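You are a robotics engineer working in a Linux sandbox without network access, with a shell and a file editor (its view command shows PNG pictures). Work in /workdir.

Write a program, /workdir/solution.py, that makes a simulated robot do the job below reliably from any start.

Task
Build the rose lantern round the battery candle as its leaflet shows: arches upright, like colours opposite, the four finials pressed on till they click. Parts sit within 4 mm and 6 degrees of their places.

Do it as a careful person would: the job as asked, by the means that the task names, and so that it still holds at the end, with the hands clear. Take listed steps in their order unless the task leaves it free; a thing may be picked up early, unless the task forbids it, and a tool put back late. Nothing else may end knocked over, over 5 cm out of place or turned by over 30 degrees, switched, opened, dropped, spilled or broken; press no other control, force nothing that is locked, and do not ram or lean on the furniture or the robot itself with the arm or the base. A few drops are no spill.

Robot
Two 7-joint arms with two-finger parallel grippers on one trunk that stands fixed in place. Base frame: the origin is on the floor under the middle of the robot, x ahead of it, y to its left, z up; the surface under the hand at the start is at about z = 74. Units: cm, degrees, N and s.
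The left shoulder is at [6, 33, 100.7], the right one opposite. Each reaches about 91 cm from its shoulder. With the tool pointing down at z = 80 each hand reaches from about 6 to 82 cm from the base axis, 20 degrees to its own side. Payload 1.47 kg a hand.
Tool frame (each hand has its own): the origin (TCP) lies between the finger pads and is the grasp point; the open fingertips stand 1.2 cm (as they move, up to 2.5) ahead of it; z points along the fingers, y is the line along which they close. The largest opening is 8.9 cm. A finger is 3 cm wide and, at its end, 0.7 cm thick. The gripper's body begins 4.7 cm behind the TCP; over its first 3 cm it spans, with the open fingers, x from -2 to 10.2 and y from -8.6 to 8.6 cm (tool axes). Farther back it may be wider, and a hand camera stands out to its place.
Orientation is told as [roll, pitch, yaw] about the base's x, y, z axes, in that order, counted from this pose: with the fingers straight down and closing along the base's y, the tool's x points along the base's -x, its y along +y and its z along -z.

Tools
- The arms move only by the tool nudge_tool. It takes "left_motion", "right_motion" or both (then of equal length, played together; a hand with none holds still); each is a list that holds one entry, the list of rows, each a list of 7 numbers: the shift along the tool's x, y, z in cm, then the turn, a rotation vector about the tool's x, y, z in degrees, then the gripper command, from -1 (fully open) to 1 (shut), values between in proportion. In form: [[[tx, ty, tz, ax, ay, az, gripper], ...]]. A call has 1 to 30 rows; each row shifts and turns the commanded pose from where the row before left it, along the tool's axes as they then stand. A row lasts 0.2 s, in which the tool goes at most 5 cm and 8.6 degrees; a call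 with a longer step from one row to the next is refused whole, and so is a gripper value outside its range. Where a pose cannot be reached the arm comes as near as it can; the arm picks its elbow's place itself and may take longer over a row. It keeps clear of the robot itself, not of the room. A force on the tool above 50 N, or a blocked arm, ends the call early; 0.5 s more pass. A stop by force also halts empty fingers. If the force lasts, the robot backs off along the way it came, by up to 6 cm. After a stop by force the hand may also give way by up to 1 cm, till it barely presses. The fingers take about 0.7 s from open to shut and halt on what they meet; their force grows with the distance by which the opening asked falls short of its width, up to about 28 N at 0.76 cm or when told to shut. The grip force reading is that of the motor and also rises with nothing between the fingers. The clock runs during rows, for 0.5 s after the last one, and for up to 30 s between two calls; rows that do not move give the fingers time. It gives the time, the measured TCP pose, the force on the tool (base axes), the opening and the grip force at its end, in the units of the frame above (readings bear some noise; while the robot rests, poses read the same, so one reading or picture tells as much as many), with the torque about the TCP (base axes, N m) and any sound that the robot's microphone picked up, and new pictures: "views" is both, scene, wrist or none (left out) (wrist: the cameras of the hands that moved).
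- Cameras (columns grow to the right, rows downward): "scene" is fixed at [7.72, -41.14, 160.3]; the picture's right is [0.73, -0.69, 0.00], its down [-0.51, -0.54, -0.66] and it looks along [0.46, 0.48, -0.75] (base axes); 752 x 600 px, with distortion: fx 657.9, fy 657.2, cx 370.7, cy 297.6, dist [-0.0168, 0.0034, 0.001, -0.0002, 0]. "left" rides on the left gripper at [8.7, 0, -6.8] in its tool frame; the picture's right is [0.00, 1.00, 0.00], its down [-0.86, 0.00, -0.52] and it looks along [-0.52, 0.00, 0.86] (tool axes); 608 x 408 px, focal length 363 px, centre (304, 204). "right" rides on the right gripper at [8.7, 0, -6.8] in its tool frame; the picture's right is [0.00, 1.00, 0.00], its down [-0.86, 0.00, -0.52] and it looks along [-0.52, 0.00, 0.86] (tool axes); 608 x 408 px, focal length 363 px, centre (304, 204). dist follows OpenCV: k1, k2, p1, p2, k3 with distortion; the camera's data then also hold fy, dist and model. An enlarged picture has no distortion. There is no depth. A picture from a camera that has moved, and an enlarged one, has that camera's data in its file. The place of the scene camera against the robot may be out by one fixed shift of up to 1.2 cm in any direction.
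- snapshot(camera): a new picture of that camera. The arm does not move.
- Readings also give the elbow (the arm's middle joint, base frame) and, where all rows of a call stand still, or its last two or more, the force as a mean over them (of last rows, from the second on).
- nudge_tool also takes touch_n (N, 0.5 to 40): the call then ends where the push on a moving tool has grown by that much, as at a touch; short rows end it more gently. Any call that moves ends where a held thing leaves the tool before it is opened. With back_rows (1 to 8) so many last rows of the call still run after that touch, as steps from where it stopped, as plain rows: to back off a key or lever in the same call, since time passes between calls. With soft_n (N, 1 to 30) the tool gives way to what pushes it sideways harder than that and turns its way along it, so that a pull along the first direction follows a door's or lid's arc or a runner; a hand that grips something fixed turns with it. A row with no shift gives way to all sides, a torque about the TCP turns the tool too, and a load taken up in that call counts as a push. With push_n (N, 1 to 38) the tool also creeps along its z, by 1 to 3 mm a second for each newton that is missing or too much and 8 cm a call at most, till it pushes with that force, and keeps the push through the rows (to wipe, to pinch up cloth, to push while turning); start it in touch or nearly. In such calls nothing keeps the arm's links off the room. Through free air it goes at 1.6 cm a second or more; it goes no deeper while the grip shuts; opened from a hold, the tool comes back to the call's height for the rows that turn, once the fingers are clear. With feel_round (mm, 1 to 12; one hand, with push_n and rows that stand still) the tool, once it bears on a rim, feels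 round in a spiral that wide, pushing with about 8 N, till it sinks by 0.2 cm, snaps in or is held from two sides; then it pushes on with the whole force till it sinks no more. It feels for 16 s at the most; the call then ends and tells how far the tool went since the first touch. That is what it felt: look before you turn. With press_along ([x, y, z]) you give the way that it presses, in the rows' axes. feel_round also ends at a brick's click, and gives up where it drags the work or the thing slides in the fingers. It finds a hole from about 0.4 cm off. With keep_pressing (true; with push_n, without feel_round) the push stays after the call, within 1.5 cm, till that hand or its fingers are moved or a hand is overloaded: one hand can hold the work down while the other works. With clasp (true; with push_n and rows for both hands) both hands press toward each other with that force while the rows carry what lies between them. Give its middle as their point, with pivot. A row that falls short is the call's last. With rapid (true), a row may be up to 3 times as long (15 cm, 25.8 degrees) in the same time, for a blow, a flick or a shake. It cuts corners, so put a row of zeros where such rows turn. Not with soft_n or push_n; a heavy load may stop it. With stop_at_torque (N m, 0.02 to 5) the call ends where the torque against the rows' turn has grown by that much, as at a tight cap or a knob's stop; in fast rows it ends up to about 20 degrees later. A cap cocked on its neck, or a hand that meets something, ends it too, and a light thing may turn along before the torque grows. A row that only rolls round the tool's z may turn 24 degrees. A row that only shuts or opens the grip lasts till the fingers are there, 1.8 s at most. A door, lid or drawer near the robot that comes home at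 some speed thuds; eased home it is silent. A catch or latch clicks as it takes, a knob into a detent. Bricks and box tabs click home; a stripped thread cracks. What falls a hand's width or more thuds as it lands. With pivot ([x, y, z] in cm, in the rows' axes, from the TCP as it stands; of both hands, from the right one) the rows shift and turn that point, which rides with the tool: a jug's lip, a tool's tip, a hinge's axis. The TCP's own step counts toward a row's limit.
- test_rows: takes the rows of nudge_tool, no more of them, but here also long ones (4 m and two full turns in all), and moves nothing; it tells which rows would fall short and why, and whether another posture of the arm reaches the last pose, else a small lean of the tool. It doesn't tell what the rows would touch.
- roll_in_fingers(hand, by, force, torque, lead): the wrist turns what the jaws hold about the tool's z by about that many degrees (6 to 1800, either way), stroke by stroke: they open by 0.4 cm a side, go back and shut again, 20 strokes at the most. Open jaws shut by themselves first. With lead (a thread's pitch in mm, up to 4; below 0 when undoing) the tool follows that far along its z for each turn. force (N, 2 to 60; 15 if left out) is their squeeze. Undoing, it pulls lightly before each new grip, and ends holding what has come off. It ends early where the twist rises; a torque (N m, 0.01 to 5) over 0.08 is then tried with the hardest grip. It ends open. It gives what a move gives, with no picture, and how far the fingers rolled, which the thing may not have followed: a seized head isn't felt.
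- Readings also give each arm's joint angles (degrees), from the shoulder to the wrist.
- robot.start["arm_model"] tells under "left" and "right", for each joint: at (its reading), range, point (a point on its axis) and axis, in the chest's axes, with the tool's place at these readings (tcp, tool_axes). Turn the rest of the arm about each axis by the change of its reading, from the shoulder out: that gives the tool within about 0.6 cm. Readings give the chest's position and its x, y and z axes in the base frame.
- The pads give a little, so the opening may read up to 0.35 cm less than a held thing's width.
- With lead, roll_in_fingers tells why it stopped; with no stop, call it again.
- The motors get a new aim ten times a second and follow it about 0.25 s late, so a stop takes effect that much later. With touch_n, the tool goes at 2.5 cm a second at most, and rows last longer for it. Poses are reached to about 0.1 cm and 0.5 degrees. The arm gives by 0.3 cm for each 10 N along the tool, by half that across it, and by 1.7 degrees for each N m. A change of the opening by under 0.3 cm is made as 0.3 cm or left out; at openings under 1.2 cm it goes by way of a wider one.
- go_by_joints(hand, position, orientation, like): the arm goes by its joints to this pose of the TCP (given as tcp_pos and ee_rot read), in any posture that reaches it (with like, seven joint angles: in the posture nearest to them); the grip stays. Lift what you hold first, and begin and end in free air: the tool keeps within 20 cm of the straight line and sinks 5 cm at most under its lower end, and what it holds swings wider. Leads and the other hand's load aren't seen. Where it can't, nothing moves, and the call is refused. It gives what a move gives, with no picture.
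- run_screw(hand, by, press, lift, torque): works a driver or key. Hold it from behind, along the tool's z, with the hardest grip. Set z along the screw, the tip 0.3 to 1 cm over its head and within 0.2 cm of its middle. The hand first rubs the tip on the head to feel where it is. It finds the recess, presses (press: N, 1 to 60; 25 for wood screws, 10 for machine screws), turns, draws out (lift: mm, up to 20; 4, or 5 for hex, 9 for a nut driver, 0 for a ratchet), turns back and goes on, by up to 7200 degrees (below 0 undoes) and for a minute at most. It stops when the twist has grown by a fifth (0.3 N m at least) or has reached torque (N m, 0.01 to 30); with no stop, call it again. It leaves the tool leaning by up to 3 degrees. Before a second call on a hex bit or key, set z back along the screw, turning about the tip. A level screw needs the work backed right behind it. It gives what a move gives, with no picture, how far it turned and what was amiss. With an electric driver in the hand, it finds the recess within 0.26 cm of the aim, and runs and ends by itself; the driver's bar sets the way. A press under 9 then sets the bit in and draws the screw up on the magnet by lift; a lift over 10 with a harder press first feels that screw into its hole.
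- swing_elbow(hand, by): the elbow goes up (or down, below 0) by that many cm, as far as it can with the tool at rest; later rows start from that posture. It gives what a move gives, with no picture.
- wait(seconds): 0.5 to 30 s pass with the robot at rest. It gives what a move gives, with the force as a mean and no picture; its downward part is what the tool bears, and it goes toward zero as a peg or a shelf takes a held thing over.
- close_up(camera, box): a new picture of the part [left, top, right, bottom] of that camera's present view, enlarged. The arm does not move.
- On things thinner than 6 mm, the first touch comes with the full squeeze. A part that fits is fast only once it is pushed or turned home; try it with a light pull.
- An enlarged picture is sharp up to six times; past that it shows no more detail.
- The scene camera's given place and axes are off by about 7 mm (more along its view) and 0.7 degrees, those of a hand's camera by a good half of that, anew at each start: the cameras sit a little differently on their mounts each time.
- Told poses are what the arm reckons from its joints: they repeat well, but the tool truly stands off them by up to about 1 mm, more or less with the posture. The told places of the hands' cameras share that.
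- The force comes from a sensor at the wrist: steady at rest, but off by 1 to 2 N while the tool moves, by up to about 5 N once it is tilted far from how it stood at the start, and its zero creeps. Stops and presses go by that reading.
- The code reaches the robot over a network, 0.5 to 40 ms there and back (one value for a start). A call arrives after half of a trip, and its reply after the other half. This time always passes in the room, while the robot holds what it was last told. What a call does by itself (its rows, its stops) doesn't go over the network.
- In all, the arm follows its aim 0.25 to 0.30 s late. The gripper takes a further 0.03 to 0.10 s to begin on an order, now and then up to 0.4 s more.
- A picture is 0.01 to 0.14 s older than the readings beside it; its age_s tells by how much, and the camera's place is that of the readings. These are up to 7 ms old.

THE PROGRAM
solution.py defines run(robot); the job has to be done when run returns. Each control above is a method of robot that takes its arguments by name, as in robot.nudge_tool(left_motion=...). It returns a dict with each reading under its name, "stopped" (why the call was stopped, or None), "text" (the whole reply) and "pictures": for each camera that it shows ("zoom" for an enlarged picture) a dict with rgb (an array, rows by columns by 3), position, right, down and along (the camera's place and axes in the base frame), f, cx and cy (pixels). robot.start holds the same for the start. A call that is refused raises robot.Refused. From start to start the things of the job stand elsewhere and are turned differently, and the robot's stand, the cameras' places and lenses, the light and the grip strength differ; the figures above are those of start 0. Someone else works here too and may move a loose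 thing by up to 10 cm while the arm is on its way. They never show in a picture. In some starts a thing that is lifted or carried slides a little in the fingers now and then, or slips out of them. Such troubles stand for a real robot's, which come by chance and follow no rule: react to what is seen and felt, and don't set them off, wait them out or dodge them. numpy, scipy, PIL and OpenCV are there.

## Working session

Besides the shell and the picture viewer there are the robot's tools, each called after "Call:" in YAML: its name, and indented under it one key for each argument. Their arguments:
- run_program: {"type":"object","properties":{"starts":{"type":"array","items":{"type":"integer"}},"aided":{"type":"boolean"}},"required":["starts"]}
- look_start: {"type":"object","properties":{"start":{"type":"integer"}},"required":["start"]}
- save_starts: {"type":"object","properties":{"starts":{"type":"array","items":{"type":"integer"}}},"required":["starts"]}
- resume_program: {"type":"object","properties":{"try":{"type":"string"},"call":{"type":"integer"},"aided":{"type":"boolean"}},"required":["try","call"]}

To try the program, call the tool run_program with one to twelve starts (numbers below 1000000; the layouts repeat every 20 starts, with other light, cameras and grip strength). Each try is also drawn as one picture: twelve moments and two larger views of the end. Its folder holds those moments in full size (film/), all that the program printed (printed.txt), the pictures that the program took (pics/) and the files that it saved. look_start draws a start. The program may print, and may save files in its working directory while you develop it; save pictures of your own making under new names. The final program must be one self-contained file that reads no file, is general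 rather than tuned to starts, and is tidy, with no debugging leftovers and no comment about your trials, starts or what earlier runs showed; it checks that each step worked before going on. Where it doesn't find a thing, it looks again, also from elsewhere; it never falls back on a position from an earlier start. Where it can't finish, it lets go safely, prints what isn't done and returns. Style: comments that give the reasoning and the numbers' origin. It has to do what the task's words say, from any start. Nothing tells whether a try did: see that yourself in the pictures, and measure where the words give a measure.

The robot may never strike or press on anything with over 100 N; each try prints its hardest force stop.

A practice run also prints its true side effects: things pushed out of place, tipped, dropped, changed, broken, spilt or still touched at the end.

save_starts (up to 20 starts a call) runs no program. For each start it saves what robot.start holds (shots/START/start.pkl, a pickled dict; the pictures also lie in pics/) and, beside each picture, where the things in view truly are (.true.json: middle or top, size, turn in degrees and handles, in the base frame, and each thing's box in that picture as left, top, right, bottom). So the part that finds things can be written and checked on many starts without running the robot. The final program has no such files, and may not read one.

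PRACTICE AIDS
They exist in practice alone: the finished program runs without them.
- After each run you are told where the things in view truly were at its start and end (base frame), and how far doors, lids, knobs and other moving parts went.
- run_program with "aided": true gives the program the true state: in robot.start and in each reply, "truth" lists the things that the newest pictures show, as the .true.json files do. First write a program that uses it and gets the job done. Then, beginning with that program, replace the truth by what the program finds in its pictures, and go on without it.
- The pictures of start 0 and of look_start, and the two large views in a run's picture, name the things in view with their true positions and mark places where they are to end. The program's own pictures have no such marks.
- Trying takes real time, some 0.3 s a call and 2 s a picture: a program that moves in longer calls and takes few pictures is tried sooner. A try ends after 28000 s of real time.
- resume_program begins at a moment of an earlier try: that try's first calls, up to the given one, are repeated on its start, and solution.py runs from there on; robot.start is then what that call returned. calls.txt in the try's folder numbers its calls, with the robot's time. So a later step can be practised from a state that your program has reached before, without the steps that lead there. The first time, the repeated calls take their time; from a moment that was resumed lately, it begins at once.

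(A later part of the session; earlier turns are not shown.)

View /workdir/tmp/a.png

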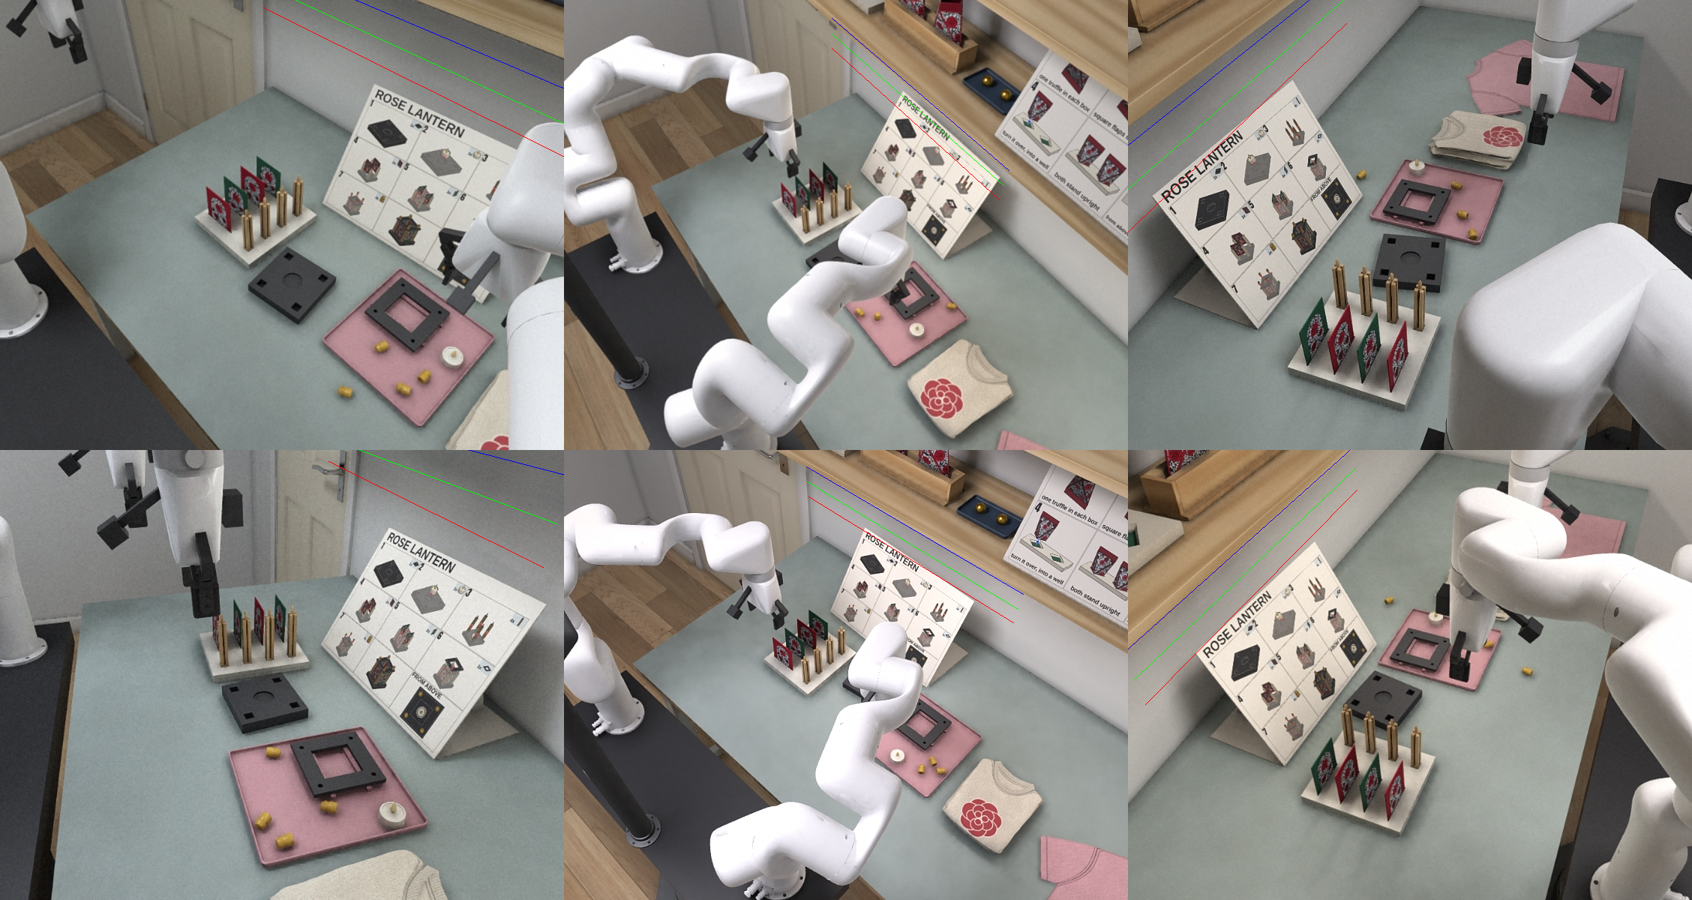

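```bash
mkdir -p /workdir/src; cd /workdir; cat > src/a_base.py <<'EOF'
"""Builds the rose lantern: candle, posts, red panels, green panels, crown, finials (the leaflet's order).

Every part is found by its colour, measured by fitting its edges in the hand cameras' pictures, lined up with
its place while both are in one picture, set in by touch, and checked. Units: cm, degrees, N.
"""
import itertools

import cv2
import numpy as np
from scipy import ndimage
from scipy.spatial.transform import Rotation

X, Y, Z = np.eye(3)

# The robot, from its description.
TABLE = 74.0
FULL_OPEN = 8.89
CAMERA_AT = np.array([8.7, 0.0, -6.8])
CAMERA_AXES = np.array([[0, 1, 0], [-0.855, 0, -0.518], [-0.518, 0, 0.855]]).T    # right, down, along
FOCAL, HALF_PICTURE = 362.6, np.array([304.0, 204.0])

# The kit, measured in enlarged pictures.
PLINTH_HIGH, SOCKET_DEEP, RECESS_DEEP = 2.4, 1.4, 0.4
CORNERS = np.array([[4.5, 4.5, 0], [-4.5, 4.5, 0], [-4.5, -4.5, 0], [4.5, -4.5, 0]])
POST_WIDE, POST_FOOT, POST_SHOULDER, POST_LONG = 1.6, 1.5, 11.5, 13.4
PANEL_WIDE, PANEL_HIGH, PANEL_THICK = 8.0, 9.9, 0.2
CROWN_THICK, CROWN_BAR = 0.8, 2.8
CANDLE_WIDE, CANDLE_BODY = 3.8, 1.9
FINIAL_WIDE, FINIAL_LONG = 1.7, 2.5
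RACK_FLOOR, TRAY_FLOOR, RAIL_TOP = 0.6, 0.4, 1.2    # over the table


class Trouble(Exception):
    """A step didn't work out; the caller looks again and repeats it."""


class Dropped(Trouble):
    """The part has left the fingers."""


# ---------------------------------------------------------------- geometry

def unit(v):
    return v / np.maximum(np.linalg.norm(v, axis=-1, keepdims=True), 1e-9)


def turn(axis, degrees):
    return Rotation.from_rotvec(np.radians(degrees) * np.asarray(axis, float)).as_matrix()


def from_rotvec(radians):
    return Rotation.from_rotvec(radians).as_matrix()


def to_rotvec(R):
    return Rotation.from_matrix(R).as_rotvec()


def angle_of(R):
    return np.degrees(np.linalg.norm(to_rotvec(R), axis=-1))


def heading(v):
    return np.degrees(np.arctan2(v[..., 1], v[..., 0]))


def wrap(degrees, period=360.0):
    return (degrees + period / 2) % period - period / 2


def flat_distance(a, b):
    return np.linalg.norm((np.asarray(a) - b)[..., :2], axis=-1)


class Pose:
    """A place p and axes R (as columns)."""

    def __init__(self, p, R=np.eye(3)):
        self.p, self.R = np.array(p, float), R

    def __matmul__(self, other):
        return Pose(self.at(other.p), self.R @ other.R)

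    def at(self, points):
        return np.asarray(points, float) @ self.R.T + self.p

    def inverse(self):
        return Pose(-self.p @ self.R, self.R.T)

    def moved(self, shift):
        return Pose(self.p + shift, self.R)

    def at_height(self, z):
        return Pose([self.p[0], self.p[1], z], self.R)

    @property
    def yaw(self):
        return heading(self.R[:, 1]) - 90


DOWN = np.diag([-1.0, 1.0, -1.0])    # the tool's axes at roll = pitch = yaw = 0


def tool_axes(yaw, tilt=0.0):
    """Fingers down; a positive tilt raises the camera's side. At yaw 180 the camera is on the far side."""
    return turn(Z, yaw) @ turn(Y, tilt) @ DOWN


def upright(p, yaw=0.0):
    return Pose(p, turn(Z, yaw))


def finger_tip(opening):
    """How far the tips stand ahead of the TCP: they swing on 4.2 cm links, from 1.2 (open) to 2.5."""
    return np.sqrt(4.2 ** 2 - (opening / 2 - 1.39) ** 2) - 1.67


def hand_balls(opening):
    """The hand as balls (x, y, z, radius) in the tool frame, measured from the other hand's camera."""
    tip, half = finger_tip(opening), opening / 2
    balls = [(0, 0, -6.9, 2.2), (0, 0, -14, 3.9), (0, 0, -17, 4.2), (0, 0, -21, 4.5), (0, 0, -25, 4.5),
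             (9.4, 0, -8, 1.9), (7, 0, -10, 0.8), (5, 0, -11.3, 0.8)]
    for s in (-1, 1):
        balls += [(x, s * (half + 0.35), tip - back, 0.35)
                  for x in (-1.2, -0.4, 0.4, 1.2) for back in (0.4, 1.4, 2.5, 3.6)]
        balls += [(0, s * (half + 0.7), tip - back, 0.65) for back in (1.5, 2.5, 3.5)]
        balls += [(x, s * (half + 0.7), tip - 4.7, 1.0) for x in (-0.5, 0.5)]
        balls += [(0, s * (half + 2.2), tip - 6, 0.9), (0, s * (0.9 * half + 3.9), tip - 6.9, 0.9),
                  (0, s * 2.7, -6.9, 2.2), (0, s * 2, -10, 2.9),
                  (-4.7, s * 0.8, -9.4, 1.2), (-4.7, s * 0.8, -11.4, 1.2)]
    return np.array(balls)


def clearance(balls, boxes):
    """Least gap between balls [..., n, 4] and boxes (pose, half sizes), for each leading index."""
    gap = np.full(balls.shape[:-1], 50.0)
    for pose, half in boxes:
        out = np.abs((balls[..., :3] - pose.p) @ pose.R) - half
        gap = np.minimum(gap, np.linalg.norm(np.maximum(out, 0), axis=-1) + np.minimum(out.max(-1), 0))
    return (gap - balls[..., 3]).min(-1)


def carried(balls, poses):
    """Balls of the tool frame at each of these tool poses."""
    p, R = np.array([t.p for t in poses]), np.array([t.R for t in poses])
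    centres = balls[:, :3] @ R.transpose(0, 2, 1) + p[:, None]
    return np.concatenate([centres, np.broadcast_to(balls[:, 3:], centres.shape[:2] + (1,))], -1)


class Linkage:
    """One arm's kinematics, for many postures at once (angles in radians)."""

    def __init__(self, start, side):
        model, chest = start["arm_model"][side], Pose(start["chest position"], np.array(start["chest axes"]).T)
        self.rest, self.limits = np.radians(model["at"]), np.radians(model["range"])
        self.points, self.axes = chest.at(model["point"]), unit(np.array(model["axis"]) @ chest.R.T)
        self.tool = chest @ Pose(model["tcp"], np.array(model["tool_axes"]).T)
        self.shoulder = self.points[0]
        self.sense = np.sign(self.axes[0, 2])    # the left arm's upright joints count the other way round

    def forward(self, q):
        R, shift, points, axes = np.tile(np.eye(3), (len(q), 1, 1)), np.zeros((len(q), 3)), [], []
        for point, axis, change in zip(self.points, self.axes, (q - self.rest).T[..., None, None]):
            points.append(R @ point + shift)
            axes.append(R @ axis)
            K = np.cross(np.eye(3), axis)
            R = R @ (np.eye(3) + np.sin(change) * K + (1 - np.cos(change)) * (K @ K))
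            shift = points[-1] - R @ point
        return R @ self.tool.p + shift, R @ self.tool.R, np.stack(points, 1), np.stack(axes, 1)

    def solve(self, poses):
        """Elbow-up postures for these tool poses, and how much each strains the arm (inf: out of reach)."""
        p, R = np.array([t.p for t in poses]), np.array([t.R for t in poses])
        bearing = heading(p - 15 * R[:, :, 2] - self.shoulder)
        q = np.tile([0.0, 15, 0, 95, 0, 70, 0], (len(p), 1))
        q[:, 0] = self.sense * bearing
        q[:, 6] = -self.sense * wrap(heading(R[:, :, 1]) + 90 - bearing)
        q = np.radians(q)
        for step in range(24):    # damped least squares; the spare freedom keeps elbow and forearm untwisted
            at, axes_now, points, axes = self.forward(q)
            miss = np.hstack([(p - at) / 30, to_rotvec(R @ axes_now.transpose(0, 2, 1))])
            Jt = np.concatenate([np.cross(axes, at[:, None] - points) / 30, axes], 2)
            wish = -q * [0, 0, 0.3, 0, 0.15, 0, 0] * (step < 18)
            rest = miss[..., None] - Jt.transpose(0, 2, 1) @ wish[..., None]
            change = wish + (Jt @ np.linalg.solve(Jt.transpose(0, 2, 1) @ Jt + 1e-3 * np.eye(6), rest))[..., 0]
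            change *= 0.4 / np.maximum(np.abs(change).max(1, keepdims=True), 0.4)
            q = np.clip(q + change, self.limits[:, 0] + 0.08, self.limits[:, 1] - 0.08)
        a = np.degrees(q)
        # A stretched or folded elbow, a straight or far twisted wrist: there the arm follows rows badly.
        strain = (np.maximum(55 - a[:, 3], 0) / 20) ** 2 + (np.maximum(a[:, 3] - 145, 0) / 10) ** 2 \
            + (np.maximum(22 - a[:, 5], 0) / 15) ** 2 + (np.maximum(np.abs(a[:, 6]) - 135, 0) / 20) ** 2 \
            + (np.maximum(np.abs(a[:, 2]) - 20, 0) / 30) ** 2
        return q, np.where((np.linalg.norm(miss, axis=1) < 0.004) & (a[:, 3] > 28), strain, np.inf)

    def balls(self, q):
        """Upper arm and forearm as balls of the links' radius."""
        points = self.forward(q)[2]
        chain = [points[:, a] + (points[:, b] - points[:, a]) * u
                 for a, b, n in ((1, 3, 4), (3, 4, 6), (4, 6, 2)) for u in np.arange(1, n + 1) / n]
        return np.concatenate([np.stack(chain, 1), np.full((len(q), len(chain), 1), 5.5)], -1)


def between(a, b, step, swing=None):
    """Poses from a (left out) to b, turning by swing about the vertical; at most step cm and 8 degrees apart."""
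    swing = wrap(b.yaw - a.yaw) if swing is None else swing
    lean = to_rotvec(a.R.T @ turn(Z, -swing) @ b.R)
    n = int(max(np.linalg.norm(b.p - a.p) / step, (abs(swing) + np.degrees(np.linalg.norm(lean))) / 8)) + 1
    return [Pose(a.p + (b.p - a.p) * u, turn(Z, swing * u) @ a.R @ from_rotvec(lean * u))
            for u in np.arange(1, n + 1) / n]
EOF
cat > src/b_hand.py <<'EOF'


# ---------------------------------------------------------------- the hands

class Hand:
    """One arm with its gripper and camera."""

    def __init__(self, cell, side):
        self.cell, self.robot, self.side = cell, cell.robot, side
        self.sign = 1 if side == "left" else -1
        self.arm = Linkage(self.robot.start, side)
        self.aim = self.pose            # rows count from the commanded pose, which no reading tells
        self.asked = FULL_OPEN
        self.mount = np.zeros(6)        # how the camera sits off its told place and axes
        self.load, self.hold = None, None    # the held part, and its pose in the tool frame

    def reading(self, name):
        return np.array(self.cell.reply[f"{self.side}_{name}"], float)

    @property
    def pose(self):
        return Pose(self.reading("tcp_pos"),
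                    Rotation.from_euler("xyz", self.reading("ee_rot"), degrees=True).as_matrix() @ DOWN)

    @property
    def opening(self):
        return float(self.reading("gripper_width"))

    @property
    def other(self):
        return next(hand for hand in self.cell.hands if hand is not self)

    def rows(self, poses):
        steps = [a.inverse() @ b for a, b in zip([self.aim] + poses, poses)]
        grip = float(np.clip(1 - 2 * self.asked / FULL_OPEN, -1, 1))
        return {f"{self.side}_motion": [[[*map(float, s.p), *map(float, np.degrees(to_rotvec(s.R))), grip]
                                         for s in steps]]}

    def can_follow(self, poses):
        few = [poses[i] for i in np.unique(np.linspace(0, len(poses) - 1, 30).round().astype(int))]
        try:
            return "every row is in reach" in self.robot.test_rows(**self.rows(few))["text"]
        except self.robot.Refused:
            return False

    def follow(self, poses, **options):
        """Runs through the poses; true if a touch ended it."""
        for i in range(0, len(poses), 30):
            part = poses[i:i + 30]
            reply = self.cell.note(self.robot.nudge_tool(**self.rows(part), **options))
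            now, goal = self.pose, part[-1]
            short = np.linalg.norm(now.p - goal.p) > 0.6 or angle_of(now.R.T @ goal.R) > 2.5
            if reply["stopped"] or short:
                self.aim = now
                self.check_load(reply["stopped"])
                if reply["stopped"] and "touch_n" in options:
                    return True
                raise Trouble(f"the {self.side} hand didn't get there ({reply['stopped'] or 'out of reach'})")
            # Poses are met to about 0.3 mm; leaning the belief toward the reading wears off any fixed offset.
            self.aim = Pose(goal.p + 0.4 * (now.p - goal.p), goal.R @ from_rotvec(0.4 * to_rotvec(goal.R.T @ now.R)))
        self.check_load(None)
        return False

    def check_load(self, stopped):
        if self.load and (self.opening < 0.4 * self.load.shape.grip or "left the" in (stopped or "")):
            part, self.load = self.load, None
            part.pose = None
            raise Dropped(f"the {part.name} slipped out of the fingers")

    def go(self, goal, step=2.0, **options):
        return self.follow(between(self.aim, goal, step), **options)

    def shift(self, by, step=2.0, **options):
        return self.go(self.aim.moved(by), step, **options)

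    def grip(self, opening):
        if abs(opening - self.asked) > 0.05:
            self.asked = opening
            self.cell.note(self.robot.nudge_tool(**self.rows([self.aim])))

    def balls(self, opening=None):
        """The hand and what it holds."""
        balls = hand_balls(self.opening if opening is None else opening)
        return np.vstack([balls, self.load.shape.balls_at(self.hold)]) if self.load else balls

    def whole_arm(self):
        q = np.radians(self.reading("joint angles"))[None]
        return np.vstack([self.arm.balls(q)[0], carried(self.balls(), [self.pose])[0]])

    def gap_to_other(self, poses, q):
        mine = np.concatenate([self.arm.balls(q), carried(hand_balls(FULL_OPEN)[::3], poses)], 1)
        theirs = self.other.whole_arm()
        gaps = np.linalg.norm(mine[:, :, None, :3] - theirs[:, :3], axis=-1) - mine[:, :, None, 3] - theirs[:, 3]
        return gaps.min((1, 2))

    def routes(self, goal):
        """Ways to the goal, the plainest first: straight; up, across and down; and by way of a nearer point."""
        now = self.aim
        # Turn the way that keeps the last joint inside its range.
        q = np.degrees(self.arm.solve([goal])[0][0]) - self.reading("joint angles")
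        expected = self.arm.sense * (q[0] + q[2] - q[6])
        swing = expected + wrap(goal.yaw - now.yaw - expected)
        yield between(now, goal, 3, swing)
        for radius, height in itertools.product((None, 52, 42), (0, 88, 93, 97, 101, 104, 108)):
            if height and height < min(now.p[2], goal.p[2]) + 1:
                continue
            ends = [t.at_height(max(t.p[2], height)) for t in (now, goal)]
            if radius:
                out = [t.p[:2] - self.arm.shoulder[:2] for t in ends]
                near = [t.moved(np.r_[unit(d) * min(radius - np.linalg.norm(d), 0), 0]) for t, d in zip(ends, out)]
                ends = [ends[0], *near, ends[1]]
            stops, path = [now, *ends, goal], []
            for i, (a, b) in enumerate(zip(stops, stops[1:])):
                if i == len(stops) // 2 - 1:
                    path += between(a, b, 3, swing) + [b]    # a still row keeps the corner sharp
                elif np.linalg.norm(a.p - b.p) > 0.01:
                    path += between(a, b, 3) + [b]
            yield path

    def travel(self, goal, margin=1.5):
        """Goes to the goal through free air, clear of all that is known to stand about."""
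        boxes, balls = self.cell.obstacles(self.load), self.balls()
        margin = min(margin, clearance(carried(balls, [self.aim, goal]), boxes).min() - 0.1)
        for _ in range(2):
            for path in self.routes(goal):
                fine = [t for a, b in zip([self.aim] + path, path) for t in between(a, b, 1.1)]
                if clearance(carried(balls, fine), boxes).min() < margin:
                    continue
                q, strain = self.arm.solve(path)
                if np.isfinite(strain).all() and clearance(self.arm.balls(q), boxes).min() > 1 \
                        and self.can_follow(path):
                    self.follow(path + [goal])
                    return
            self.raise_elbow()
        raise Trouble(f"the {self.side} hand has no free way")

    def raise_elbow(self):
        """The arm lets its elbow drift; with the elbow up it is in the posture that the plans assume."""
        self.cell.note(self.robot.swing_elbow(hand=self.side, by=20))
        self.aim = self.pose

    def rest_pose(self):
        return Pose([33, 42 * self.sign, 104], tool_axes(180 + 20 * self.sign))

    def rest(self):
        """Out of the other arm's way, on its own side."""
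        if np.linalg.norm(self.aim.p - self.rest_pose().p) > 1:
            self.travel(self.rest_pose())
            if abs(self.reading("joint angles")[2]) > 12 and not self.load:
                self.untwist()

    def untwist(self):
        goal = self.rest_pose()
        self.cell.note(self.robot.go_by_joints(
            hand=self.side, position=goal.p.tolist(), like=np.degrees(self.arm.solve([goal])[0][0]).tolist(),
            orientation=Rotation.from_matrix(goal.R @ DOWN).as_euler("xyz", degrees=True).tolist()))
        self.aim = goal if np.linalg.norm(self.pose.p - goal.p) < 0.3 else self.pose

    def look(self, points=None, most=5.0):
        """A picture, enlarged round these points as far as they all fit in."""
        tool = self.pose
        if points is None:
            return View(self.robot.snapshot(camera=self.side)["pictures"][self.side], self)
        seen = (tool @ Pose(CAMERA_AT, CAMERA_AXES)).inverse().at(points)
        uv = np.clip(FOCAL * seen[:, :2] / np.maximum(seen[:, 2:], 1), -HALF_PICTURE, HALF_PICTURE)
        share = np.clip(((np.ptp(uv, axis=0) / 2 + 14) / HALF_PICTURE).max(), 1 / most, 1)    # 14 px: mount's error
        if share > 0.92:
            return self.look()
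        middle = HALF_PICTURE + np.clip((uv.min(0) + uv.max(0)) / 2, (share - 1) * HALF_PICTURE,
                                        (1 - share) * HALF_PICTURE)
        box = np.r_[middle - share * HALF_PICTURE, middle + share * HALF_PICTURE].round().astype(int).tolist()
        return View(self.robot.close_up(camera=self.side, box=box)["pictures"]["zoom"], self)
EOF
cat > dev/hook.py <<'EOF'


# ======== DEV ONLY ========
import pickle as _pk, traceback as _tb
class _Rec:
    def __init__(s,r):
        s._r=r; s.start=r.start; s.Refused=r.Refused; s.log=[('start',{},s._strip(r.start))]
    def _strip(s,o):
        o=dict(o); o['pictures']={k:{a:b for a,b in v.items() if a!='rgb'} for k,v in o.get('pictures',{}).items()}; return o
    def __getattr__(s,n):
        def f(**kw):
            try: o=getattr(s._r,n)(**kw)
            except s._r.Refused as e:
                s.log.append((n,kw,str(e))); print('   REFUSED',n,e); raise
            s.log.append((n,kw,s._strip(o)))
            if n=='test_rows' and 'every row' not in o['text']: print('   [%d] test:'%(len(s.log)-1),o['text'][:200].replace('\n',' | '))
            extra={a:b for a,b in o.items() if not a.startswith(('left_','right_','chest','time_s','text','pictures','truth','stopped','every row','left joints','right joints'))}
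            if n not in('test_rows','snapshot','close_up') and (o['stopped'] or extra): print('   [%d] t=%s'%(len(s.log)-1,o.get('time_s')),n,o['stopped'],extra)
            return o
        return f
_run=run
def run(robot):
    r=robot if hasattr(robot,'replay') else _Rec(robot)
    globals()['_R']=r
    try: _run(r)
    except Exception:
        if hasattr(robot,'replay'): raise
        _tb.print_exc(); print(_tb.format_exc())
    finally:
        if not hasattr(robot,'replay'): _pk.dump(r.log,open('rec.pkl','wb'))
EOF
cat > src/t_survey.py <<'EOF'


class View:
    def __init__(s,pic,hand): pass
class Cell:
    def __init__(s,robot):
        s.robot=robot; s.reply=robot.start; s.hands=[]; s.hands+= [Hand(s,'left'),Hand(s,'right')]
    def note(s,r): s.reply=r; return r
    def obstacles(s,but=None):
        return [(Pose([45,0,70]),np.array([30,100,20.])),(Pose([90,0,70]),np.array([15,100,32.]))]
def run(robot):
    c=Cell(robot)
    for h in c.hands:
        h.go(h.aim.at_height(max(h.aim.p[2],104)),3); h.go(Pose([min(h.aim.p[0],40),h.aim.p[1],106],h.aim.R),3)
    for h in sorted(c.hands,key=lambda h:-abs(h.aim.p[1])): h.untwist()
    for h in c.hands:
        s=h.sign
        for x,y,yaw,tilt in ((42,24,180,15),(57,27,180,38),(54,3,180-25*s,35),(40,14,5*s,8)):
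            h.travel(Pose([x,y*s,104],tool_axes(yaw,tilt))); h.look()
            print(h.side,h.reading('joint angles'),np.degrees(h.arm.solve([h.aim])[0][0]).round())
        h.rest()
EOF
cat src/a_base.py src/b_hand.py src/t_survey.py dev/hook.py > solution.py
```

```text
(no output)
```

Call:
run_program:
  starts: [9]

```text
start 9: the program ran to its end; ended at 50 s after 36 calls; force stops 0; side effects: none; picture: runs/007_start9/film.png
truly, at the start (base frame, cm): lantern plinth middle [70.1, -14.1, 75.2], turned 78.0 degrees; grooved post middle [60.0, 2.0, 81.3], turned -90.0 degrees; red window panel middle [60.2, 12.0, 79.5], turned -90.0 degrees; grooved post middle [65.0, 2.0, 81.3], turned -90.0 degrees; green window panel middle [65.2, 12.0, 79.5], turned -90.0 degrees; grooved post middle [70.0, 2.0, 81.3], turned -90.0 degrees; red window panel middle [70.2, 12.0, 79.5], turned -90.0 degrees; grooved post middle [75.0, 2.0, 81.3], turned -90.0 degrees; green window panel middle [75.2, 12.0, 79.5], turned -90.0 degrees; lantern crown middle [72.0, -31.8, 75.6], turned -90.0 degrees; battery candle middle [78.3, -44.6, 76.3], turned -147.0 degrees; finial middle [63.3, -26.2, 75.2], turned -125.0 degrees; finial middle [73.0, -42.8, 75.2], turned 15.0 degrees; finial middle [65.6, -45.0, 75.2], turned 46.0 degrees; finial middle [64.5, -41.6, 75.2], turned 26.0 degrees; lantern parts tray middle [68.0, -35.3, 74.6], turned -90.0 degrees
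truly, at the end (base frame, cm): lantern plinth middle [70.1, -14.1, 75.2], turned 78.0 degrees; grooved post middle [60.0, 2.0, 81.3], turned -90.0 degrees; red window panel middle [60.2, 12.0, 79.5], turned -90.0 degrees; grooved post middle [65.0, 2.0, 81.3], turned -90.0 degrees; green window panel middle [65.2, 12.0, 79.5], turned -90.0 degrees; grooved post middle [70.0, 2.0, 81.3], turned -90.0 degrees; red window panel middle [70.2, 12.0, 79.5], turned -90.0 degrees; grooved post middle [75.0, 2.0, 81.3], turned -90.0 degrees; green window panel middle [75.2, 12.0, 79.5], turned -90.0 degrees; lantern crown middle [72.0, -31.8, 75.6], turned -90.0 degrees; battery candle middle [78.3, -44.6, 76.3], turned -147.0 degrees; finial middle [63.3, -26.2, 75.2], turned -125.0 degrees; finial middle [73.0, -42.8, 75.2], turned 15.0 degrees; finial middle [65.6, -45.0, 75.2], turned 46.0 degrees; finial middle [64.5, -41.6, 75.2], turned 26.0 degrees
left [ -4.8 -34.4  17.  138.9   8.1  59.8   7.6] [ 15. -33.   1. 139.  -4.  59.  18.]
left [-11.4 -16.6  18.5 137.3   0.6  20.9   7.3] [  4. -16.   3. 137. -10.  21.  15.]
left [-1.000e-01 -5.700e+00  3.250e+01  1.248e+02 -4.800e+00  2.520e+01
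  1.210e+01] [ 32.  -5.   1. 125. -10.  26.  16.]
left [  12.7  -12.1   12.4  116.4    6.8   82.4 -151.7] [  27.  -12.   -0.  116.    4.   82. -149.]
right [ -4.2 -34.5  16.6 139.1   7.6  59.4   7.9] [ 15. -33.   1. 139.  -4.  59.  18.]
right [-10.6 -16.6  17.8 137.6   0.6  20.5   7.6] [  4. -16.   3. 137. -10.  21.  15.]
right [  0.7  -5.7  31.5 124.9  -4.   25.1  11. ] [ 32.  -5.   1. 125. -10.  26.  15.]
right [  13.3  -11.8   12.1  116.1    6.6   82.6 -151.5] [  27.  -12.   -0.  116.    4.   82. -149.]
```

```bash
cd /workdir && ls -la . src dev runs shots | head -120 && cat src/a_base.py
```

```text
.:
total 56
drwxr-xr-x  9 agent agent  4096 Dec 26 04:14 .
drwxr-xr-x 22 root  root   4096 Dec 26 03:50 ..
drwxr-xr-x  2 agent agent  4096 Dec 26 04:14 dev
drwxr-xr-x  2 agent agent  4096 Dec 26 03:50 pics
drwxr-xr-x  8 agent agent  4096 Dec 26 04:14 runs
drwxr-xr-x 22 agent agent  4096 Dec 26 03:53 shots
-rw-r--r--  1 agent agent 19760 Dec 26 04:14 solution.py
drwxr-xr-x  2 agent agent  4096 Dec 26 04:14 src
drwxr-xr-x  3 agent agent  4096 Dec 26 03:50 start0
drwxr-xr-x  2 agent agent  4096 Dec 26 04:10 tmp

dev:
total 56
drwxr-xr-x 2 agent agent 4096 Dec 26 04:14 .
drwxr-xr-x 9 agent agent 4096 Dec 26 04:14 ..
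-rw-r--r-- 1 agent agent 1432 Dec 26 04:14 hook.py
-rw-r--r-- 1 agent agent 5342 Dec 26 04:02 kin.py
-rw-r--r-- 1 agent agent 2805 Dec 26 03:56 lib0.py
-rw-r--r-- 1 agent agent  818 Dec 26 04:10 m1.py
-rw-r--r-- 1 agent agent 1330 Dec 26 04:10 m2.py
-rw-r--r-- 1 agent agent 2142 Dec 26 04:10 m3.py
-rw-r--r-- 1 agent agent  637 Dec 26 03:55 mont.py
-rw-r--r-- 1 agent agent 2688 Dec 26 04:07 mot.py
-rw-r--r-- 1 agent agent  464 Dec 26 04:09 showlog.py
-rw-r--r-- 1 agent agent 5505 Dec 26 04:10 vis0.py

runs:
total 32
drwxr-xr-x 8 agent agent 4096 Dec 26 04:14 .
drwxr-xr-x 9 agent agent 4096 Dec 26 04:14 ..
drwxr-xr-x 4 agent agent 4096 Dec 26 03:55 002_start4
drwxr-xr-x 4 agent agent 4096 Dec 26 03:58 003_start4
drwxr-xr-x 4 agent agent 4096 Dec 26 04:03 004_start4
drwxr-xr-x 4 agent agent 4096 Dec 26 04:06 005_start4
drwxr-xr-x 4 agent agent 4096 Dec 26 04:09 006_start4
drwxr-xr-x 4 agent agent 4096 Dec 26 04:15 007_start9

shots:
total 88
drwxr-xr-x 22 agent agent 4096 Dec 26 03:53 .
drwxr-xr-x  9 agent agent 4096 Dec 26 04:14 ..
drwxr-xr-x  3 agent agent 4096 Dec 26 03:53 0
drwxr-xr-x  3 agent agent 4096 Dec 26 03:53 1
drwxr-xr-x  3 agent agent 4096 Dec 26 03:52 10
drwxr-xr-x  3 agent agent 4096 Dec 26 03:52 11
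drwxr-xr-x  3 agent agent 4096 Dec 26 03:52 12
drwxr-xr-x  3 agent agent 4096 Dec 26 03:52 13
drwxr-xr-x  3 agent agent 4096 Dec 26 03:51 14
drwxr-xr-x  3 agent agent 4096 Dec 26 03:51 15
drwxr-xr-x  3 agent agent 4096 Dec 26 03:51 16
drwxr-xr-x  3 agent agent 4096 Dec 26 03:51 17
drwxr-xr-x  3 agent agent 4096 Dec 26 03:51 18
drwxr-xr-x  3 agent agent 4096 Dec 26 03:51 19
drwxr-xr-x  3 agent agent 4096 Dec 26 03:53 2
drwxr-xr-x  3 agent agent 4096 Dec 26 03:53 3
drwxr-xr-x  3 agent agent 4096 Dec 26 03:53 4
drwxr-xr-x  3 agent agent 4096 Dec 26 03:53 5
drwxr-xr-x  3 agent agent 4096 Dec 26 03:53 6
drwxr-xr-x  3 agent agent 4096 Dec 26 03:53 7
drwxr-xr-x  3 agent agent 4096 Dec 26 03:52 8
drwxr-xr-x  3 agent agent 4096 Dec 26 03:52 9

src:
total 36
drwxr-xr-x 2 agent agent 4096 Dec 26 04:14 .
drwxr-xr-x 9 agent agent 4096 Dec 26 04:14 ..
-rw-r--r-- 1 agent agent 8853 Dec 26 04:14 a_base.py
-rw-r--r-- 1 agent agent 8560 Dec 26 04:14 b_hand.py
-rw-r--r-- 1 agent agent  915 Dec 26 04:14 t_survey.py
"""Builds the rose lantern: candle, posts, red panels, green panels, crown, finials (the leaflet's order).

Every part is found by its colour, measured by fitting its edges in the hand cameras' pictures, lined up with
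its place while both are in one picture, set in by touch, and checked. Units: cm, degrees, N.
"""
import itertools

import cv2
import numpy as np
from scipy import ndimage
from scipy.spatial.transform import Rotation

X, Y, Z = np.eye(3)

# The robot, from its description.
TABLE = 74.0
FULL_OPEN = 8.89
CAMERA_AT = np.array([8.7, 0.0, -6.8])
CAMERA_AXES = np.array([[0, 1, 0], [-0.855, 0, -0.518], [-0.518, 0, 0.855]]).T    # right, down, along
FOCAL, HALF_PICTURE = 362.6, np.array([304.0, 204.0])

# The kit, measured in enlarged pictures.
PLINTH_HIGH, SOCKET_DEEP, RECESS_DEEP = 2.4, 1.4, 0.4
CORNERS = np.array([[4.5, 4.5, 0], [-4.5, 4.5, 0], [-4.5, -4.5, 0], [4.5, -4.5, 0]])
POST_WIDE, POST_FOOT, POST_SHOULDER, POST_LONG = 1.6, 1.5, 11.5, 13.4
PANEL_WIDE, PANEL_HIGH, PANEL_THICK = 8.0, 9.9, 0.2
CROWN_THICK, CROWN_BAR = 0.8, 2.8
CANDLE_WIDE, CANDLE_BODY = 3.8, 1.9
FINIAL_WIDE, FINIAL_LONG = 1.7, 2.5
RACK_FLOOR, TRAY_FLOOR, RAIL_TOP = 0.6, 0.4, 1.2    # over the table


class Trouble(Exception):
    """A step didn't work out; the caller looks again and repeats it."""


class Dropped(Trouble):
    """The part has left the fingers."""


# ---------------------------------------------------------------- geometry

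def unit(v):
    return v / np.maximum(np.linalg.norm(v, axis=-1, keepdims=True), 1e-9)


def turn(axis, degrees):
    return Rotation.from_rotvec(np.radians(degrees) * np.asarray(axis, float)).as_matrix()


def from_rotvec(radians):
    return Rotation.from_rotvec(radians).as_matrix()


def to_rotvec(R):
    return Rotation.from_matrix(R).as_rotvec()


def angle_of(R):
    return np.degrees(np.linalg.norm(to_rotvec(R), axis=-1))


def heading(v):
    return np.degrees(np.arctan2(v[..., 1], v[..., 0]))


def wrap(degrees, period=360.0):
    return (degrees + period / 2) % period - period / 2


def flat_distance(a, b):
    return np.linalg.norm((np.asarray(a) - b)[..., :2], axis=-1)


class Pose:
    """A place p and axes R (as columns)."""

    def __init__(self, p, R=np.eye(3)):
        self.p, self.R = np.array(p, float), R

    def __matmul__(self, other):
        return Pose(self.at(other.p), self.R @ other.R)

    def at(self, points):
        return np.asarray(points, float) @ self.R.T + self.p

    def inverse(self):
        return Pose(-self.p @ self.R, self.R.T)

    def moved(self, shift):
        return Pose(self.p + shift, self.R)

    def at_height(self, z):
        return Pose([self.p[0], self.p[1], z], self.R)

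    @property
    def yaw(self):
        return heading(self.R[:, 1]) - 90


DOWN = np.diag([-1.0, 1.0, -1.0])    # the tool's axes at roll = pitch = yaw = 0


def tool_axes(yaw, tilt=0.0):
    """Fingers down; a positive tilt raises the camera's side. At yaw 180 the camera is on the far side."""
    return turn(Z, yaw) @ turn(Y, tilt) @ DOWN


def upright(p, yaw=0.0):
    return Pose(p, turn(Z, yaw))


def finger_tip(opening):
    """How far the tips stand ahead of the TCP: they swing on 4.2 cm links, from 1.2 (open) to 2.5."""
    return np.sqrt(4.2 ** 2 - (opening / 2 - 1.39) ** 2) - 1.67


def hand_balls(opening):
    """The hand as balls (x, y, z, radius) in the tool frame, measured from the other hand's camera."""
    tip, half = finger_tip(opening), opening / 2
    balls = [(0, 0, -6.9, 2.2), (0, 0, -14, 3.9), (0, 0, -17, 4.2), (0, 0, -21, 4.5), (0, 0, -25, 4.5),
             (9.4, 0, -8, 1.9), (7, 0, -10, 0.8), (5, 0, -11.3, 0.8)]
    for s in (-1, 1):
        balls += [(x, s * (half + 0.35), tip - back, 0.35)
                  for x in (-1.2, -0.4, 0.4, 1.2) for back in (0.4, 1.4, 2.5, 3.6)]
        balls += [(0, s * (half + 0.7), tip - back, 0.65) for back in (1.5, 2.5, 3.5)]
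        balls += [(x, s * (half + 0.7), tip - 4.7, 1.0) for x in (-0.5, 0.5)]
        balls += [(0, s * (half + 2.2), tip - 6, 0.9), (0, s * (0.9 * half + 3.9), tip - 6.9, 0.9),
                  (0, s * 2.7, -6.9, 2.2), (0, s * 2, -10, 2.9),
                  (-4.7, s * 0.8, -9.4, 1.2), (-4.7, s * 0.8, -11.4, 1.2)]
    return np.array(balls)


def clearance(balls, boxes):
    """Least gap between balls [..., n, 4] and boxes (pose, half sizes), for each leading index."""
    gap = np.full(balls.shape[:-1], 50.0)
    for pose, half in boxes:
        out = np.abs((balls[..., :3] - pose.p) @ pose.R) - half
        gap = np.minimum(gap, np.linalg.norm(np.maximum(out, 0), axis=-1) + np.minimum(out.max(-1), 0))
    return (gap - balls[..., 3]).min(-1)


def carried(balls, poses):
    """Balls of the tool frame at each of these tool poses."""
    p, R = np.array([t.p for t in poses]), np.array([t.R for t in poses])
    centres = balls[:, :3] @ R.transpose(0, 2, 1) + p[:, None]
    return np.concatenate([centres, np.broadcast_to(balls[:, 3:], centres.shape[:2] + (1,))], -1)


class Linkage:
    """One arm's kinematics, for many postures at once (angles in radians)."""

    def __init__(self, start, side):
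        model, chest = start["arm_model"][side], Pose(start["chest position"], np.array(start["chest axes"]).T)
        self.rest, self.limits = np.radians(model["at"]), np.radians(model["range"])
        self.points, self.axes = chest.at(model["point"]), unit(np.array(model["axis"]) @ chest.R.T)
        self.tool = chest @ Pose(model["tcp"], np.array(model["tool_axes"]).T)
        self.shoulder = self.points[0]
        self.sense = np.sign(self.axes[0, 2])    # the left arm's upright joints count the other way round

    def forward(self, q):
        R, shift, points, axes = np.tile(np.eye(3), (len(q), 1, 1)), np.zeros((len(q), 3)), [], []
        for point, axis, change in zip(self.points, self.axes, (q - self.rest).T[..., None, None]):
            points.append(R @ point + shift)
            axes.append(R @ axis)
            K = np.cross(np.eye(3), axis)
            R = R @ (np.eye(3) + np.sin(change) * K + (1 - np.cos(change)) * (K @ K))
            shift = points[-1] - R @ point
        return R @ self.tool.p + shift, R @ self.tool.R, np.stack(points, 1), np.stack(axes, 1)

    def solve(self, poses):
        """Elbow-up postures for these tool poses, and how much each strains the arm (inf: out of reach)."""
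        p, R = np.array([t.p for t in poses]), np.array([t.R for t in poses])
        bearing = heading(p - 15 * R[:, :, 2] - self.shoulder)
        q = np.tile([0.0, 15, 0, 95, 0, 70, 0], (len(p), 1))
        q[:, 0] = self.sense * bearing
        q[:, 6] = -self.sense * wrap(heading(R[:, :, 1]) + 90 - bearing)
        q = np.radians(q)
        for step in range(24):    # damped least squares; the spare freedom keeps elbow and forearm untwisted
            at, axes_now, points, axes = self.forward(q)
            miss = np.hstack([(p - at) / 30, to_rotvec(R @ axes_now.transpose(0, 2, 1))])
            Jt = np.concatenate([np.cross(axes, at[:, None] - points) / 30, axes], 2)
            wish = -q * [0, 0, 0.3, 0, 0.15, 0, 0] * (step < 18)
            rest = miss[..., None] - Jt.transpose(0, 2, 1) @ wish[..., None]
            change = wish + (Jt @ np.linalg.solve(Jt.transpose(0, 2, 1) @ Jt + 1e-3 * np.eye(6), rest))[..., 0]
            change *= 0.4 / np.maximum(np.abs(change).max(1, keepdims=True), 0.4)
            q = np.clip(q + change, self.limits[:, 0] + 0.08, self.limits[:, 1] - 0.08)
        a = np.degrees(q)
        # A stretched or folded elbow, a straight or far twisted wrist: there the arm follows rows badly.
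        strain = (np.maximum(55 - a[:, 3], 0) / 20) ** 2 + (np.maximum(a[:, 3] - 145, 0) / 10) ** 2 \
            + (np.maximum(22 - a[:, 5], 0) / 15) ** 2 + (np.maximum(np.abs(a[:, 6]) - 135, 0) / 20) ** 2 \
            + (np.maximum(np.abs(a[:, 2]) - 20, 0) / 30) ** 2
        return q, np.where((np.linalg.norm(miss, axis=1) < 0.004) & (a[:, 3] > 28), strain, np.inf)

    def balls(self, q):
        """Upper arm and forearm as balls of the links' radius."""
        points = self.forward(q)[2]
        chain = [points[:, a] + (points[:, b] - points[:, a]) * u
                 for a, b, n in ((1, 3, 4), (3, 4, 6), (4, 6, 2)) for u in np.arange(1, n + 1) / n]
        return np.concatenate([np.stack(chain, 1), np.full((len(q), len(chain), 1), 5.5)], -1)


def between(a, b, step, swing=None):
    """Poses from a (left out) to b, turning by swing about the vertical; at most step cm and 8 degrees apart."""
    swing = wrap(b.yaw - a.yaw) if swing is None else swing
    lean = to_rotvec(a.R.T @ turn(Z, -swing) @ b.R)
    n = int(max(np.linalg.norm(b.p - a.p) / step, (abs(swing) + np.degrees(np.linalg.norm(lean))) / 8)) + 1
    return [Pose(a.p + (b.p - a.p) * u, turn(Z, swing * u) @ a.R @ from_rotvec(lean * u))
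            for u in np.arange(1, n + 1) / n]
```

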